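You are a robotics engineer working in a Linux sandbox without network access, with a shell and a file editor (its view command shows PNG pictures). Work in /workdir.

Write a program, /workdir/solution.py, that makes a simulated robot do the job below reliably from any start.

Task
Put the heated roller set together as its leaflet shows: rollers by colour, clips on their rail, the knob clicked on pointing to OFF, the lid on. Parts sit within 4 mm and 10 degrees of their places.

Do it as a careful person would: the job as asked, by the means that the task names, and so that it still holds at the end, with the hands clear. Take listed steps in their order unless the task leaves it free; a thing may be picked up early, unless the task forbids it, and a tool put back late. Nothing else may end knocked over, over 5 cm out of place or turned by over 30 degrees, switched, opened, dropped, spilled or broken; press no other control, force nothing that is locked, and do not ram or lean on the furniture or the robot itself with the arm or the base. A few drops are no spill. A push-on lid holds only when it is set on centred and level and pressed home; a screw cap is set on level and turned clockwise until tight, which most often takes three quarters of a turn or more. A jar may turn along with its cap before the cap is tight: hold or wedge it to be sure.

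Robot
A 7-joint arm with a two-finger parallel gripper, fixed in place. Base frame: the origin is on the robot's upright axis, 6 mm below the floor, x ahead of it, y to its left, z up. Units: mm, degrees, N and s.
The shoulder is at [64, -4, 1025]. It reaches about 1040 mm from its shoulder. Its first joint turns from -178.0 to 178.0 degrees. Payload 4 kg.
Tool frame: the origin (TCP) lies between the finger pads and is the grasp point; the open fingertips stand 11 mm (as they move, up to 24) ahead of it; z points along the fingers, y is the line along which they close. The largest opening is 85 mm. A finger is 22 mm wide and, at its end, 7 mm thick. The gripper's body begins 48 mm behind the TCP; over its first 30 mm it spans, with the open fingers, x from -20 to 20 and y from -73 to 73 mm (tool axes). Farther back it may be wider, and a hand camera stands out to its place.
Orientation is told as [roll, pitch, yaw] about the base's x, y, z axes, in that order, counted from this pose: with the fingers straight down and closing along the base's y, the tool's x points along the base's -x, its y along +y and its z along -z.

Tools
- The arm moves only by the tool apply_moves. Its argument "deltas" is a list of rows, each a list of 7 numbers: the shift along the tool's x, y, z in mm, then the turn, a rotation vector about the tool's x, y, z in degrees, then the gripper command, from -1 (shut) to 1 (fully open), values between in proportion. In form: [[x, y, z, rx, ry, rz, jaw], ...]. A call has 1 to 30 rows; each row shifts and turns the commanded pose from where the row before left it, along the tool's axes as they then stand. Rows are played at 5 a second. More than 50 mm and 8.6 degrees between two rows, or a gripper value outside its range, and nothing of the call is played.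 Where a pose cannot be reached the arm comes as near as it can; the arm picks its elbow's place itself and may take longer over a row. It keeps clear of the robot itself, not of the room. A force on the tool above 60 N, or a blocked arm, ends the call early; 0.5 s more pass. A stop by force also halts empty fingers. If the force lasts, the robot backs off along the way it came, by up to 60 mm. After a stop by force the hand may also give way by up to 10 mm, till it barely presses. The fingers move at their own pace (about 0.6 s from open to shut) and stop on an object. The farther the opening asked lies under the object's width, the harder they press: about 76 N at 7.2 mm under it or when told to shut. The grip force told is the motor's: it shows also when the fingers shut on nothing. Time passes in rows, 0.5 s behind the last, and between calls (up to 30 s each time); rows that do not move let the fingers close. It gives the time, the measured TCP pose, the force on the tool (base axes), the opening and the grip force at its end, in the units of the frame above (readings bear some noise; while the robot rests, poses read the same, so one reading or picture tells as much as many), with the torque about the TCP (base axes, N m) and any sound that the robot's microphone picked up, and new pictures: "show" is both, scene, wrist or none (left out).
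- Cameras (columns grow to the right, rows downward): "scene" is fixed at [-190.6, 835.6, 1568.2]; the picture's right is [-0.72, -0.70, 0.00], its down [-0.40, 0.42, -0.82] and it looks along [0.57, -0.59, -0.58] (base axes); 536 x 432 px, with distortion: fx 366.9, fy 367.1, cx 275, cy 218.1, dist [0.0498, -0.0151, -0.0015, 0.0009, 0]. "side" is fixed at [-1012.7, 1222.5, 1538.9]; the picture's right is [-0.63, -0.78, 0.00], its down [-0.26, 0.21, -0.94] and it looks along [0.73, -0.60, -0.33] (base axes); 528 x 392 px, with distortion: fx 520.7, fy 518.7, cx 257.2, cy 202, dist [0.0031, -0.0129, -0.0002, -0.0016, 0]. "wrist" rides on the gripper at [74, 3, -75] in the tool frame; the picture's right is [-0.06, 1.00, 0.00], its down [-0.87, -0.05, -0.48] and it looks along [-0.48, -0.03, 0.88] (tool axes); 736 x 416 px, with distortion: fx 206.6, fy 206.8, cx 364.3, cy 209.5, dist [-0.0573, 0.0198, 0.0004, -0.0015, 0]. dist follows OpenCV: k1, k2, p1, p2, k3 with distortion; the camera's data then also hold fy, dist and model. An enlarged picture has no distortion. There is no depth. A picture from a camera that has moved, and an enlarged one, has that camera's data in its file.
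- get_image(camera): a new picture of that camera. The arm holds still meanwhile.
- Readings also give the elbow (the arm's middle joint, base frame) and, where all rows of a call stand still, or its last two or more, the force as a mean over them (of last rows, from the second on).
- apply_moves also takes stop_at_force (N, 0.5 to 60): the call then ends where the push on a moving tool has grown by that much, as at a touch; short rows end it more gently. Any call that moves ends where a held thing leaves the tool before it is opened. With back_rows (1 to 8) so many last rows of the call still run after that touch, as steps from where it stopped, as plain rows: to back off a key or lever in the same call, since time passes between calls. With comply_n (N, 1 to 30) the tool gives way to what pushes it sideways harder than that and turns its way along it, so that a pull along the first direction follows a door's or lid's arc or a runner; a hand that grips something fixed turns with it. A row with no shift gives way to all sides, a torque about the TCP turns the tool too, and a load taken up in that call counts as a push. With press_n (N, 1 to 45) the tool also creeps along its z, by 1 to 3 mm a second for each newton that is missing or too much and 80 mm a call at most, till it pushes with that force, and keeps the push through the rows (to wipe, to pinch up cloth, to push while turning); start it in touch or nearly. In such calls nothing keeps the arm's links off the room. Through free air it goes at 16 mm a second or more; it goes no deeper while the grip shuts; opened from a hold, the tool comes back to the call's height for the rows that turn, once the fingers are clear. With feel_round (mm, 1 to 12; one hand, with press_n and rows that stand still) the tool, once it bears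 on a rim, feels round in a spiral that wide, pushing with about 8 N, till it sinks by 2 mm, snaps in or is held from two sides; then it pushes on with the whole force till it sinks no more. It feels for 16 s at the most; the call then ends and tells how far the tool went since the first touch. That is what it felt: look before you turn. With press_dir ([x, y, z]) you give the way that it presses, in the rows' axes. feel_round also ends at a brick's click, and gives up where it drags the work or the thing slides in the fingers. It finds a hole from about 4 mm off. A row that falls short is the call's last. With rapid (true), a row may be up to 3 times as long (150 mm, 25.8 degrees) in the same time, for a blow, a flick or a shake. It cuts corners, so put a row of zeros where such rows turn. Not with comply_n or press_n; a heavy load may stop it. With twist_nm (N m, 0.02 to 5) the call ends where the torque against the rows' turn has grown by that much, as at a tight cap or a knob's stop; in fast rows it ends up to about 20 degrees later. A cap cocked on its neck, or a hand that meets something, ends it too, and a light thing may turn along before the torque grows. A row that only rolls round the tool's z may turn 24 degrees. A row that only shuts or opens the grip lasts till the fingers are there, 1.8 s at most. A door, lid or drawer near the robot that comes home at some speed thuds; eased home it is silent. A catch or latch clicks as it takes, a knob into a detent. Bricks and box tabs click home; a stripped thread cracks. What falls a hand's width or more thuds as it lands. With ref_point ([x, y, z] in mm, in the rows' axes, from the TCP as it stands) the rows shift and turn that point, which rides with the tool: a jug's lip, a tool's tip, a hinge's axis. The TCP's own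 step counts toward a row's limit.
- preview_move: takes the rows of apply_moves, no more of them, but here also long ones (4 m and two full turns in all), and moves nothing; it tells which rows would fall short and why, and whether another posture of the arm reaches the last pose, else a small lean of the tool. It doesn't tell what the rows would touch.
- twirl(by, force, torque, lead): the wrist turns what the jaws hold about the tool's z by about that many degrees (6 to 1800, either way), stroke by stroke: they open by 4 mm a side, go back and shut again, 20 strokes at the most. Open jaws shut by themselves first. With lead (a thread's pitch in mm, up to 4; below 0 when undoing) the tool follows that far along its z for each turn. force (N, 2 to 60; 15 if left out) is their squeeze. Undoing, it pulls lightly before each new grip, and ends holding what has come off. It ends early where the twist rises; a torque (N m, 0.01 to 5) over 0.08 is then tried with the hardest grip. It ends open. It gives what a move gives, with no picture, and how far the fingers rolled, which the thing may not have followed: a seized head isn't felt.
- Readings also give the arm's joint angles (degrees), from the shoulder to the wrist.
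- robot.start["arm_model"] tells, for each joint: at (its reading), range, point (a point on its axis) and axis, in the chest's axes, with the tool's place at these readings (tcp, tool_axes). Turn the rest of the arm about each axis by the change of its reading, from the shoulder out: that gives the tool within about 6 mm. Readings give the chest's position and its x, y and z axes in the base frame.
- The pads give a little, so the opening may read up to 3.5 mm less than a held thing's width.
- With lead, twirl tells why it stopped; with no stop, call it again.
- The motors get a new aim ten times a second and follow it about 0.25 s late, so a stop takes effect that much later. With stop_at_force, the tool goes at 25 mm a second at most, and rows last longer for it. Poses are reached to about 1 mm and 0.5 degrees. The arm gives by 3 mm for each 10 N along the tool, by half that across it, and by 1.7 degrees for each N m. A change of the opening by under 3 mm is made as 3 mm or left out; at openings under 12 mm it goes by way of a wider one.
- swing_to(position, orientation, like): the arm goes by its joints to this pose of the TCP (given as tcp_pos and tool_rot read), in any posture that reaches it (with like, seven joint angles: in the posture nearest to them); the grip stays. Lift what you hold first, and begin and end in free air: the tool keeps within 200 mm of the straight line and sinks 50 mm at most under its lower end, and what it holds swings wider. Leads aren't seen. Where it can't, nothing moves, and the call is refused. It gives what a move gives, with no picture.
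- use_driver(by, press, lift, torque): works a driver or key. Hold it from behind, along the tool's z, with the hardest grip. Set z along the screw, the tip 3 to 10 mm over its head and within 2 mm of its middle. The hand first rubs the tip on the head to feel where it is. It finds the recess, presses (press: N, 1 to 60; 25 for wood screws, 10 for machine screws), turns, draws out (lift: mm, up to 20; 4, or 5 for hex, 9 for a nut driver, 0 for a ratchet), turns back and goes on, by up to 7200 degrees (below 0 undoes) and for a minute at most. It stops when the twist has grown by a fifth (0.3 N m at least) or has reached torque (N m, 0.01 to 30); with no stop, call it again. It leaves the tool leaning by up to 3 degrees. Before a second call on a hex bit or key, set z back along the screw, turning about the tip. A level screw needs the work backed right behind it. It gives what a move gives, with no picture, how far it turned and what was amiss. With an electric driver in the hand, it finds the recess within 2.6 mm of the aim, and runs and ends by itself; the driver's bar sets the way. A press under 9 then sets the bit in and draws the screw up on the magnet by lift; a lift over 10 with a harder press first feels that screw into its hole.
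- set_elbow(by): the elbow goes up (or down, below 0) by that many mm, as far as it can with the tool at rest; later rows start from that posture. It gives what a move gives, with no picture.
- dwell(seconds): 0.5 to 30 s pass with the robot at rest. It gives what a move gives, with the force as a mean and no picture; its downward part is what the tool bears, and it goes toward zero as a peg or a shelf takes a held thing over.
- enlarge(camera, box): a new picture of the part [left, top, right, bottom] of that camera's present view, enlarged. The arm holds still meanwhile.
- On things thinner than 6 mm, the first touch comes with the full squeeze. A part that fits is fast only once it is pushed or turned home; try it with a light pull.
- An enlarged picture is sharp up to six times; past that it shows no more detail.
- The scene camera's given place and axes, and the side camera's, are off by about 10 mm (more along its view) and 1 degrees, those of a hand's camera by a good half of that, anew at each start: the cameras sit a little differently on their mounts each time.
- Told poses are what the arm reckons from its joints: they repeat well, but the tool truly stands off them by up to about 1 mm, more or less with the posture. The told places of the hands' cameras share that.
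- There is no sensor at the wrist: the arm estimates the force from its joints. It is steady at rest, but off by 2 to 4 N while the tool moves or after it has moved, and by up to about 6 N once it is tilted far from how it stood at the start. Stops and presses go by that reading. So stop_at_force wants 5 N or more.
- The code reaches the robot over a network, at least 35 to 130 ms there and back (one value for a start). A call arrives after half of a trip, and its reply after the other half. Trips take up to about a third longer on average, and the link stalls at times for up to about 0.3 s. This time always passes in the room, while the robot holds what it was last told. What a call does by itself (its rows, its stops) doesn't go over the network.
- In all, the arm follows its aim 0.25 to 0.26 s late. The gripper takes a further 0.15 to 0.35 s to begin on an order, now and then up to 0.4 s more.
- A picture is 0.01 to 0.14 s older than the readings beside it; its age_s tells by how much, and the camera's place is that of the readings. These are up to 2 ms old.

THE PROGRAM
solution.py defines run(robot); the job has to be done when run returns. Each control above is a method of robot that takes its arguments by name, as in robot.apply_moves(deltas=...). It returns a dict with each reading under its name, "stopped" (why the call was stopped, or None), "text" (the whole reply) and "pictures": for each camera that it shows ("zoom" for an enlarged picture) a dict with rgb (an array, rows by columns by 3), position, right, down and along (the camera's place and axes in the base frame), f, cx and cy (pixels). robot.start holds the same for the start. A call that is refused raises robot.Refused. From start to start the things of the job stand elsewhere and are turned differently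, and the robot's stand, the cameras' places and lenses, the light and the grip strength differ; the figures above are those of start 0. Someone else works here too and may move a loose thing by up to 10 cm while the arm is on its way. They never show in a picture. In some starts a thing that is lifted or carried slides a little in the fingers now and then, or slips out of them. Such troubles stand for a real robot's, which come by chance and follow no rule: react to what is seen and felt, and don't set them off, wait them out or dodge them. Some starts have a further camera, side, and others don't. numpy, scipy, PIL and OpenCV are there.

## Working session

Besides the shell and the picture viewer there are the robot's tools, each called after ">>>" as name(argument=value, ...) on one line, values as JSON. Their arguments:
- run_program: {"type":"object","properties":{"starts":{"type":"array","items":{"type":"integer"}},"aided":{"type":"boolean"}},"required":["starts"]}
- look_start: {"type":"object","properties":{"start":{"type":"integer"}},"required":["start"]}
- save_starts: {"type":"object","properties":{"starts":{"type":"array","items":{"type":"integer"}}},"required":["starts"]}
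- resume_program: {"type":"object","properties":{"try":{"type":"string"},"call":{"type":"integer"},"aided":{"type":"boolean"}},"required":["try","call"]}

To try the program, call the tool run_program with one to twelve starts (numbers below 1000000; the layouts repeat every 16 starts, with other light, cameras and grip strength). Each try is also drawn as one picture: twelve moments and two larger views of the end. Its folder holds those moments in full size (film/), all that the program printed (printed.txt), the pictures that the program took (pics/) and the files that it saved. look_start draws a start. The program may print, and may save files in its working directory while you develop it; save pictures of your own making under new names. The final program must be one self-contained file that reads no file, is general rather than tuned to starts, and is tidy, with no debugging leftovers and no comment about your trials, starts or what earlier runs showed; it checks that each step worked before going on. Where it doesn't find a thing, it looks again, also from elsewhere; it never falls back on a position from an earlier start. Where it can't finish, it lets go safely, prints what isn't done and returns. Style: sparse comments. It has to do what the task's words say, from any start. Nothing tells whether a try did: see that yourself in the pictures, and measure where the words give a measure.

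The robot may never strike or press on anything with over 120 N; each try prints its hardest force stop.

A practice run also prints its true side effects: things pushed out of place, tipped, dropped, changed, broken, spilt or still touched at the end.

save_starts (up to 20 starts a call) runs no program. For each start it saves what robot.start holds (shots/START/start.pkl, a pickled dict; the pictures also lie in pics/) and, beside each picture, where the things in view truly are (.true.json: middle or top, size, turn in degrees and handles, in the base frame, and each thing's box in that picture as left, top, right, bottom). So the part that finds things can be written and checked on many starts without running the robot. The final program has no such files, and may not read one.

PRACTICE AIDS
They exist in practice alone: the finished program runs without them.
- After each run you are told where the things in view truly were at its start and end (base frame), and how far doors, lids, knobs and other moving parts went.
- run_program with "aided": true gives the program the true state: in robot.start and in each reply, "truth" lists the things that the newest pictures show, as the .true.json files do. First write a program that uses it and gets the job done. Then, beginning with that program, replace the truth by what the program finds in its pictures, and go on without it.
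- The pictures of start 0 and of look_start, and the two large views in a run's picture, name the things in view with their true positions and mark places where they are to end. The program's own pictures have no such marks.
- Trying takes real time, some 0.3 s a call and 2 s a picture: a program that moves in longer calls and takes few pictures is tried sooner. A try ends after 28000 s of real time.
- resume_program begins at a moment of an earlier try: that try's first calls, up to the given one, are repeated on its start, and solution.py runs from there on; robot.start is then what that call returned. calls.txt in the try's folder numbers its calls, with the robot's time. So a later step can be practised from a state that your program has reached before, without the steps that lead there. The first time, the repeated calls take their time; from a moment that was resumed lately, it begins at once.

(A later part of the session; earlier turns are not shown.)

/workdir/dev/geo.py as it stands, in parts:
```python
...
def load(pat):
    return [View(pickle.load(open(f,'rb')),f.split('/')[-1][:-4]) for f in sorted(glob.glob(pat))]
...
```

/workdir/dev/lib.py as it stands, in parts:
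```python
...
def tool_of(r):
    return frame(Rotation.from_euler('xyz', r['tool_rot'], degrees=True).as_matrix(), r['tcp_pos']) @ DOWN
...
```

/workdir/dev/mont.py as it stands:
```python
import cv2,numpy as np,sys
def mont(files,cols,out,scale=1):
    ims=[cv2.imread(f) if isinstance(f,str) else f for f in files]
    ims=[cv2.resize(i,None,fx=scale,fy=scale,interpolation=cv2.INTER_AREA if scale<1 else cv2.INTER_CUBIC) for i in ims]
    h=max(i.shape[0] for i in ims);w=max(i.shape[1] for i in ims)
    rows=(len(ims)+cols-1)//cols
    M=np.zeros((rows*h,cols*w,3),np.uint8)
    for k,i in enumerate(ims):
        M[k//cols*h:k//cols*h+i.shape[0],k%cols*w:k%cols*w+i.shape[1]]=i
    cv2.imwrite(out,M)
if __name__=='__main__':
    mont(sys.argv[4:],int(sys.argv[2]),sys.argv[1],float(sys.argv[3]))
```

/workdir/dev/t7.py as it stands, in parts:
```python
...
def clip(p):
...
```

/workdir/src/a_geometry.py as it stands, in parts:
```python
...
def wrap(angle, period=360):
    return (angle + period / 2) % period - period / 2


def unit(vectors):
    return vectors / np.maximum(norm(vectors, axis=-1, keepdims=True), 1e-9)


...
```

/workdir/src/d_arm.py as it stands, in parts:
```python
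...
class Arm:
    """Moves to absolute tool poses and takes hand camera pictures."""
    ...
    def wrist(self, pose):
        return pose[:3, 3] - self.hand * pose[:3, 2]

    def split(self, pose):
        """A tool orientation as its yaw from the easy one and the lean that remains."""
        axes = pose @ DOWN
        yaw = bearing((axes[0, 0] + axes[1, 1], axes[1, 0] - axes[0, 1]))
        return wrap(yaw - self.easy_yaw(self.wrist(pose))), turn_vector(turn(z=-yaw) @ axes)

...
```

```bash
cd /workdir && for r in 9 10 12 13 18 19; do echo == $r; grep -n -B3 -A1 'pressed' runs/012_start$r/notes.txt | grep -v '  !' | cut -c1-150 | head -14; done; python3 - <<'E'
import pickle,numpy as np
start,log=pickle.load(open('runs/012_start11/log.pkl','rb'))
i=0
for n,k,r in log:
    if not isinstance(r,dict): continue
    i+=1
    if i>=318 and 'joint angles' in r: print(i,n,np.round(r['tcp_pos']).tolist(),np.round(r['tool_rot']).tolist(),np.round(r['joint angles']).astype(int).tolist(),np.round(r['elbow']).tolist())
E
```

```text
== 9
329-[324] entered True <-0.3 -0.3 5.4 | -0.1 0.1 0.0> [-1.0, -0.3, 1.1]
330-[325] inserted True gap 1.05 <-0.1 -0.2 1.1 | -0.2 -0.0 0.1> [-1.8, -1.9, 5.7]
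332:[326] pressed 0.05 [-1.6, -8.1, 23.4]
333-[330] CHECK knob <-0.3 0.0 0.1 | -0.0 -0.0 0.1> 0.69
== 10
314-[314] heater <-0.2 0.3 -0.1 | 0.0 0.0 -0.1> 0.91
315-[316] entered True <-0.6 -0.2 4.6 | -0.0 -0.1 0.2> [-3.5, 0.3, 0.2]
316-[317] inserted True gap 1.11 <-0.7 -0.1 1.1 | -0.0 -0.1 0.1> [0.0, -2.0, 6.3]
317:[318] pressed 0.91 [-1.8, -6.3, 23.2]
318:[319] pressed 0.81 [-4.3, -10.9, 38.5]
320:[320] pressed -0.09 [-7.8, -15.1, 52.9]
321-[324] CHECK knob <-0.9 0.2 0.1 | 0.1 0.0 -1.0> 0.75
== 12
314-[314] heater <-0.0 0.4 -0.0 | 0.0 -0.0 -0.1> 0.84
315-[316] entered True <-0.1 -0.5 4.6 | 0.0 -0.1 0.1> [-1.1, -0.4, 0.1]
316-[317] inserted True gap 1.10 <-0.1 -0.5 1.1 | -0.1 -0.0 0.1> [-0.9, -2.5, 5.0]
317:[318] pressed -0.90 [-2.3, -7.2, 17.4]
318:[319] pressed -3.10 [-2.9, -9.7, 26.0]
319:[320] pressed -3.20 [-4.4, -15.1, 39.9]
320-[322] in hand <-1.7 -0.1 -4.0 | -0.0 -1.2 0.0> 0.21 0.92 3.76 108 foot <-0.3 1.8 4.0 | 1.1 0.3 -0.0>
--
322-[322] heater <0.1 -1.1 -0.0 | 0.0 -0.0 -0.4> 0.82
323-[324] entered True <-0.7 -0.3 4.1 | 0.4 0.0 -0.0> [-2.6, -3.0, 0.5]
324-[325] inserted True gap 1.57 <-0.7 0.0 1.6 | 0.2 -0.0 -0.0> [-3.1, -2.5, 3.2]
325:[326] pressed 1.27 [-5.4, -10.3, 20.5]
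326:[327] pressed 1.17 [-6.7, -15.6, 34.5]
327:[328] pressed 1.07 [-7.0, -21.0, 48.4]
== 13
321-[323] entered True <-0.6 0.2 4.5 | 0.3 0.0 0.0> [-0.3, -3.1, 0.2]
322-[324] inserted True gap 1.23 <-0.7 0.1 1.2 | 0.2 -0.1 0.0> [0.9, -5.6, 5.9]
324:[325] pressed 1.33 [-0.7, -2.0, 0.3]
326:[326] pressed -0.07 [-1.3, -3.7, 0.0]
327-[329] CHECK knob <-1.1 0.5 0.4 | 0.1 0.0 -0.6> 0.78
== 18
314-[314] heater <-0.2 -0.2 -0.0 | 0.0 -0.0 0.1> 0.91
315-[316] entered True <-0.2 -0.5 4.2 | 0.2 -0.1 0.1> [0.3, -1.9, 1.2]
316-[317] inserted True gap 0.98 <0.0 -0.6 1.0 | 0.1 -0.0 0.1> [0.5, -0.8, 6.6]
317:[318] pressed -0.62 [0.0, -4.8, 23.1]
318:[319] pressed -4.12 [0.1, -6.1, 34.3]
319:[320] pressed -4.12 [-1.7, -9.3, 53.0]
320-[322] in hand <-1.2 0.1 -4.6 | 0.0 0.4 -0.0> 0.16 0.67 4.14 105 foot <0.2 1.1 4.6 | -0.4 0.1 0.0>
--
323-[324] entered True <0.1 -0.1 5.0 | -0.1 0.1 0.2> [-0.5, -0.3, 0.6]
324-[325] inserted True gap 0.73 <0.1 -0.3 0.7 | -0.2 0.2 0.2> [2.4, -0.8, 6.1]
326:[326] pressed 0.73 [1.2, -2.1, 2.1]
328:[327] pressed 0.73 [0.6, -1.5, 0.8]
330:[328] pressed 0.63 [1.3, -1.5, 4.3]
331-[330] in hand <0.5 -0.2 -1.1 | 0.0 1.7 -0.1> 0.72 0.87 0.55 105 foot <-0.0 -0.7 1.1 | -1.6 0.4 0.1>
== 19
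316-[318] entered True <0.1 -0.3 5.0 | 0.2 -0.1 0.1> [-0.5, -1.0, -0.5]
317-[319] inserted True gap 1.27 <0.3 -0.5 1.3 | 0.1 -0.1 0.1> [-1.8, -1.7, 3.9]
319:[320] pressed 1.27 [-1.3, -0.7, 0.2]
321:[321] pressed 1.17 [-0.7, -1.2, 2.6]
323:[322] pressed -3.23 [-0.6, -1.8, 1.8]
324-[324] in hand <-1.6 -0.2 -4.6 | 0.0 1.4 -0.2> 0.21 0.91 4.18 107 foot <0.5 1.3 4.6 | -1.4 0.4 0.2>
--
327-[326] entered True <0.1 0.4 3.6 | 0.1 -0.1 0.2> [0.5, -0.4, -0.2]
328-[327] inserted True gap 1.39 <0.3 -0.4 1.4 | -0.1 -0.1 0.2> [-1.7, -3.1, 8.5]
330:[328] pressed 1.49 [-0.9, -1.8, 0.4]
332:[329] pressed 1.49 [-1.6, -1.6, 6.3]
334:[330] pressed 1.49 [-2.0, -1.7, 5.8]
335-[332] in hand <-0.3 0.4 0.6 | 0.0 0.1 -0.2> 0.85 0.91 0.44 107 foot <-0.3 0.4 -0.6 | -0.1 0.0 0.2>
--
318 apply_moves [379.0, 192.0, 717.0] [-0.0, 22.0, -51.0] [-22, 68, -58, 113, 55, 41, 64] [418.0, -153.0, 1185.0]
319 apply_moves [379.0, 192.0, 717.0] [-0.0, 22.0, -51.0] [-22, 68, -58, 113, 55, 41, 64] [418.0, -153.0, 1185.0]
321 apply_moves [379.0, 192.0, 739.0] [0.0, 22.0, -51.0] [-23, 66, -61, 114, 52, 43, 65] [409.0, -157.0, 1199.0]
322 apply_moves [136.0, 442.0, 824.0] [0.0, 22.0, -125.0] [68, 33, -27, 123, -104, -28, 76] [148.0, 207.0, 1380.0]
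324 apply_moves [136.0, 442.0, 765.0] [0.0, 22.0, -125.0] [73, 41, -22, 125, -81, -26, 52] [148.0, 261.0, 1343.0]
325 apply_moves [136.0, 442.0, 753.0] [0.0, 22.0, -125.0] [72, 43, -22, 125, -77, -27, 49] [152.0, 271.0, 1334.0]
326 apply_moves [136.0, 442.0, 750.0] [0.0, 22.0, -125.0] [72, 44, -22, 126, -75, -28, 47] [153.0, 274.0, 1330.0]
327 apply_moves [136.0, 442.0, 749.0] [0.0, 22.0, -125.0] [72, 44, -22, 126, -74, -28, 46] [153.0, 275.0, 1329.0]
328 apply_moves [136.0, 442.0, 749.0] [0.0, 22.0, -125.0] [73, 44, -22, 125, -76, -27, 48] [152.0, 275.0, 1330.0]
329 apply_moves [136.0, 442.0, 784.0] [0.0, 22.0, -125.0] [73, 38, -21, 125, -90, -24, 61] [141.0, 243.0, 1359.0]
331 apply_moves [-8.0, 722.0, 1034.0] [0.0, 15.0, -84.0] [85, 59, -59, 27, -127, -90, 168] [100.0, 356.0, 1246.0]
333 apply_moves [-66.0, 684.0, 815.0] [0.0, 11.0, -57.0] [77, 73, -69, 56, -115, -72, 175] [159.0, 389.0, 1152.0]
335 apply_moves [-65.0, 685.0, 786.0] [0.0, 11.0, -57.0] [77, 75, -68, 57, -114, -69, 174] [161.0, 393.0, 1137.0]
336 apply_moves [-66.0, 684.0, 786.0] [0.0, 11.0, -57.0] [77, 75, -68, 57, -114, -69, 174] [162.0, 392.0, 1138.0]
338 apply_moves [-65.0, 684.0, 808.0] [0.0, 11.0, -57.0] [77, 74, -68, 56, -115, -71, 175] [160.0, 390.0, 1148.0]
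339 apply_moves [52.0, 627.0, 896.0] [-0.0, 11.0, -55.0] [60, 82, -107, 68, -91, -98, 175] [278.0, 354.0, 1092.0]
340 apply_moves [53.0, 627.0, 908.0] [-0.0, 11.0, -55.0] [61, 82, -110, 68, -90, -100, 175] [275.0, 356.0, 1092.0]
341 apply_moves [53.0, 627.0, 909.0] [-0.0, 11.0, -55.0] [61, 82, -110, 67, -90, -100, 175] [274.0, 356.0, 1093.0]
```

```bash
cd /workdir && cat > /tmp/j.py <<'E'
exec(open('/workdir/dev/lib.py').read())
class R: pass
for run in sorted(glob.glob('runs/01[012]_*')):
    start,log=pickle.load(open(run+'/log.pkl','rb'))
    start['pictures']['wrist']['rgb']=np.zeros((416,736,3))
    r=R(); r.start=start; arm=Arm(r)
    J=[];T=[]
    for n,k,x in log:
        if isinstance(x,dict) and 'joint angles' in x and n!='enlarge':
            J.append(x['joint angles']); T.append(arm.split(tool_of(x))[0])
    J=np.array(J);T=np.array(T)
    d=wrap(J[:,6]+T)
    print(run[5:],'j3',J[:,2].min().round(),J[:,2].max().round(),'j4',J[:,3].min().round(),J[:,3].max().round(),'j5',J[:,4].min().round(),J[:,4].max().round(),'j6',J[:,5].min().round(),J[:,5].max().round(),'j7',J[:,6].min().round(),J[:,6].max().round(),'j7+twist',np.quantile(d,[0,.1,.5,.9,1]).round())
print([ (m) for m in start['arm_model']['range']])
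E
python3 /tmp/j.py
```

```text
010_start7 j3 -60.0 18.0 j4 52.0 135.0 j5 -12.0 39.0 j6 -4.0 94.0 j7 -84.0 142.0 j7+twist [-170. -157.  -67.   96.  156.]
011_start8 j3 -45.0 31.0 j4 25.0 133.0 j5 -26.0 37.0 j6 18.0 90.0 j7 -94.0 136.0 j7+twist [-180. -143.  -46.  120.  179.]
012_start10 j3 -52.0 19.0 j4 33.0 122.0 j5 -10.0 39.0 j6 13.0 90.0 j7 -125.0 128.0 j7+twist [-178. -141.  -51.  104.  177.]
012_start11 j3 -110.0 11.0 j4 27.0 139.0 j5 -127.0 60.0 j6 -100.0 89.0 j7 -97.0 175.0 j7+twist [-175. -163.  -54.  150.  180.]
012_start12 j3 -78.0 10.0 j4 30.0 115.0 j5 -7.0 43.0 j6 21.0 86.0 j7 -95.0 104.0 j7+twist [-171. -110.  -17.  104.  170.]
012_start13 j3 -57.0 13.0 j4 57.0 134.0 j5 -14.0 43.0 j6 11.0 90.0 j7 -122.0 92.0 j7+twist [-178. -147.  -40.  114.  180.]
012_start14 j3 -52.0 48.0 j4 57.0 136.0 j5 -22.0 45.0 j6 6.0 81.0 j7 -147.0 66.0 j7+twist [-178. -140.  -20.  108.  177.]
012_start15 j3 -59.0 42.0 j4 25.0 118.0 j5 -18.0 33.0 j6 21.0 92.0 j7 -160.0 88.0 j7+twist [-172. -129.  -33.   72.  162.]
012_start17 j3 -50.0 18.0 j4 63.0 127.0 j5 -12.0 32.0 j6 12.0 79.0 j7 -91.0 99.0 j7+twist [-168. -162.   14.  175.  176.]
012_start18 j3 -75.0 31.0 j4 72.0 140.0 j5 -14.0 42.0 j6 1.0 87.0 j7 -86.0 147.0 j7+twist [-180. -151.  -91.   23.  165.]
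012_start19 j3 -50.0 15.0 j4 49.0 124.0 j5 -13.0 34.0 j6 14.0 73.0 j7 -91.0 100.0 j7+twist [-174. -113.  -38.   72.  176.]
012_start9 j3 -40.0 25.0 j4 26.0 125.0 j5 -25.0 24.0 j6 -2.0 102.0 j7 -75.0 86.0 j7+twist [-179. -123.   -6.  119.  172.]
[[-175.0, 175.0], [-126.0, 126.0], [-175.0, 175.0], [2.0, 145.0], [-175.0, 175.0], [-117.0, 117.0], [-175.0, 175.0]]
```

```bash
cd /workdir && cat > /tmp/j.py <<'E'
exec(open('/workdir/dev/lib.py').read())
class R: pass
A=[]
for run in sorted(glob.glob('runs/01[012]_*')):
    start,log=pickle.load(open(run+'/log.pkl','rb'))
    start['pictures']['wrist']['rgb']=np.zeros((416,736,3))
    r=R(); r.start=start; arm=Arm(r)
    for n,k,x in log[2:]:
        if isinstance(x,dict) and 'joint angles' in x and n!='enlarge':
            t=tool_of(x); tw=arm.split(t)[0]; J=x['joint angles']
            span=arm.wrist(t)-arm.shoulder; rad=np.r_[unit(span[:2]),0]; side=np.cross([0,0,1],rad)
            upper,lower=arm.links
            bend=np.arccos(np.clip((lower**2+span@span-upper**2)/(2*lower*norm(span)),-1,1)); slope=np.arctan2(span[2],norm(span[:2]))-bend
            inpl=np.degrees(slope-np.arctan2(t[2,2],t[:3,2]@rad))
            A.append((tw,np.degrees(np.arcsin(t[:3,2]@side)),inpl,*J))
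A=np.array(A); d=wrap(A[:,9]-A[:,0])
print(arm.hand,arm.links)
for lo in range(-50,50,10):
    m=(A[:,1]>=lo)&(A[:,1]<lo+10)
    if m.any(): print('side',lo,m.sum(),'j7-twist',np.quantile(d[m],[0,.1,.5,.9,1]).round(),'twist',np.quantile(A[m,0],[.1,.5,.9]).round())
for lo in range(-30,110,10):
    m=(A[:,2]>=lo)&(A[:,2]<lo+10)
    if m.any(): print('inplane flex',lo,m.sum(),'j7-twist',np.quantile(d[m],[0,.1,.5,.9,1]).round(),'j6',np.quantile(A[m,8],[0,.5,1]).round())
E
python3 /tmp/j.py; python3 dev/mont.py /tmp/m.png 2 1 start0/pics/000_scene.png start0/pics/000_side.png
```

```text
309.5002100160838 (np.float64(420.729235970119), np.float64(314.4196876787457))
side -20 52 j7-twist [-40. -28.  -3.  81. 110.] twist [-70. -34. -31.]
side -10 1253 j7-twist [-39. -23.  -8.   4.  25.] twist [-77. -22.  46.]
side 0 1435 j7-twist [-43. -25. -11.   3. 167.] twist [-75. -12.  48.]
side 10 61 j7-twist [-49. -26. -19.   2.  10.] twist [49. 73. 87.]
side 20 18 j7-twist [-50. -50. -15.   4.   5.] twist [ 60.  67. 114.]
side 30 18 j7-twist [-13. -12.   0.   4.   4.] twist [82. 82. 83.]
side 40 22 j7-twist [-19. -16.  -7.  -2.  -2.] twist [ 74.  84. 104.]
inplane flex -10 12 j7-twist [-21. -21.  24.  82.  86.] j6 [-28.  -3.   0.]
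inplane flex 0 22 j7-twist [-40. -34. -21.  25. 110.] j6 [-28.   7.  12.]
inplane flex 10 198 j7-twist [-36. -34. -23. -13.   1.] j6 [10. 18. 24.]
inplane flex 20 278 j7-twist [-50. -29. -18.  -7.  13.] j6 [20. 28. 44.]
inplane flex 30 461 j7-twist [-41. -23. -15.   5.  16.] j6 [30. 37. 51.]
inplane flex 40 699 j7-twist [-39. -22.  -9.   3.  14.] j6 [40. 46. 70.]
inplane flex 50 685 j7-twist [-39. -17.  -5.   4. 150.] j6 [-100.   56.   76.]
inplane flex 60 410 j7-twist [-28. -15.  -5.   6.  16.] j6 [59. 65. 77.]
inplane flex 70 74 j7-twist [-19. -14.  -6.   5.  14.] j6 [70. 74. 81.]
inplane flex 80 18 j7-twist [-19. -17.  -7.   1. 167.] j6 [-90.  83.  90.]
inplane flex 90 2 j7-twist [-5. -5. -5. -5. -5.] j6 [92. 96. 99.]
```

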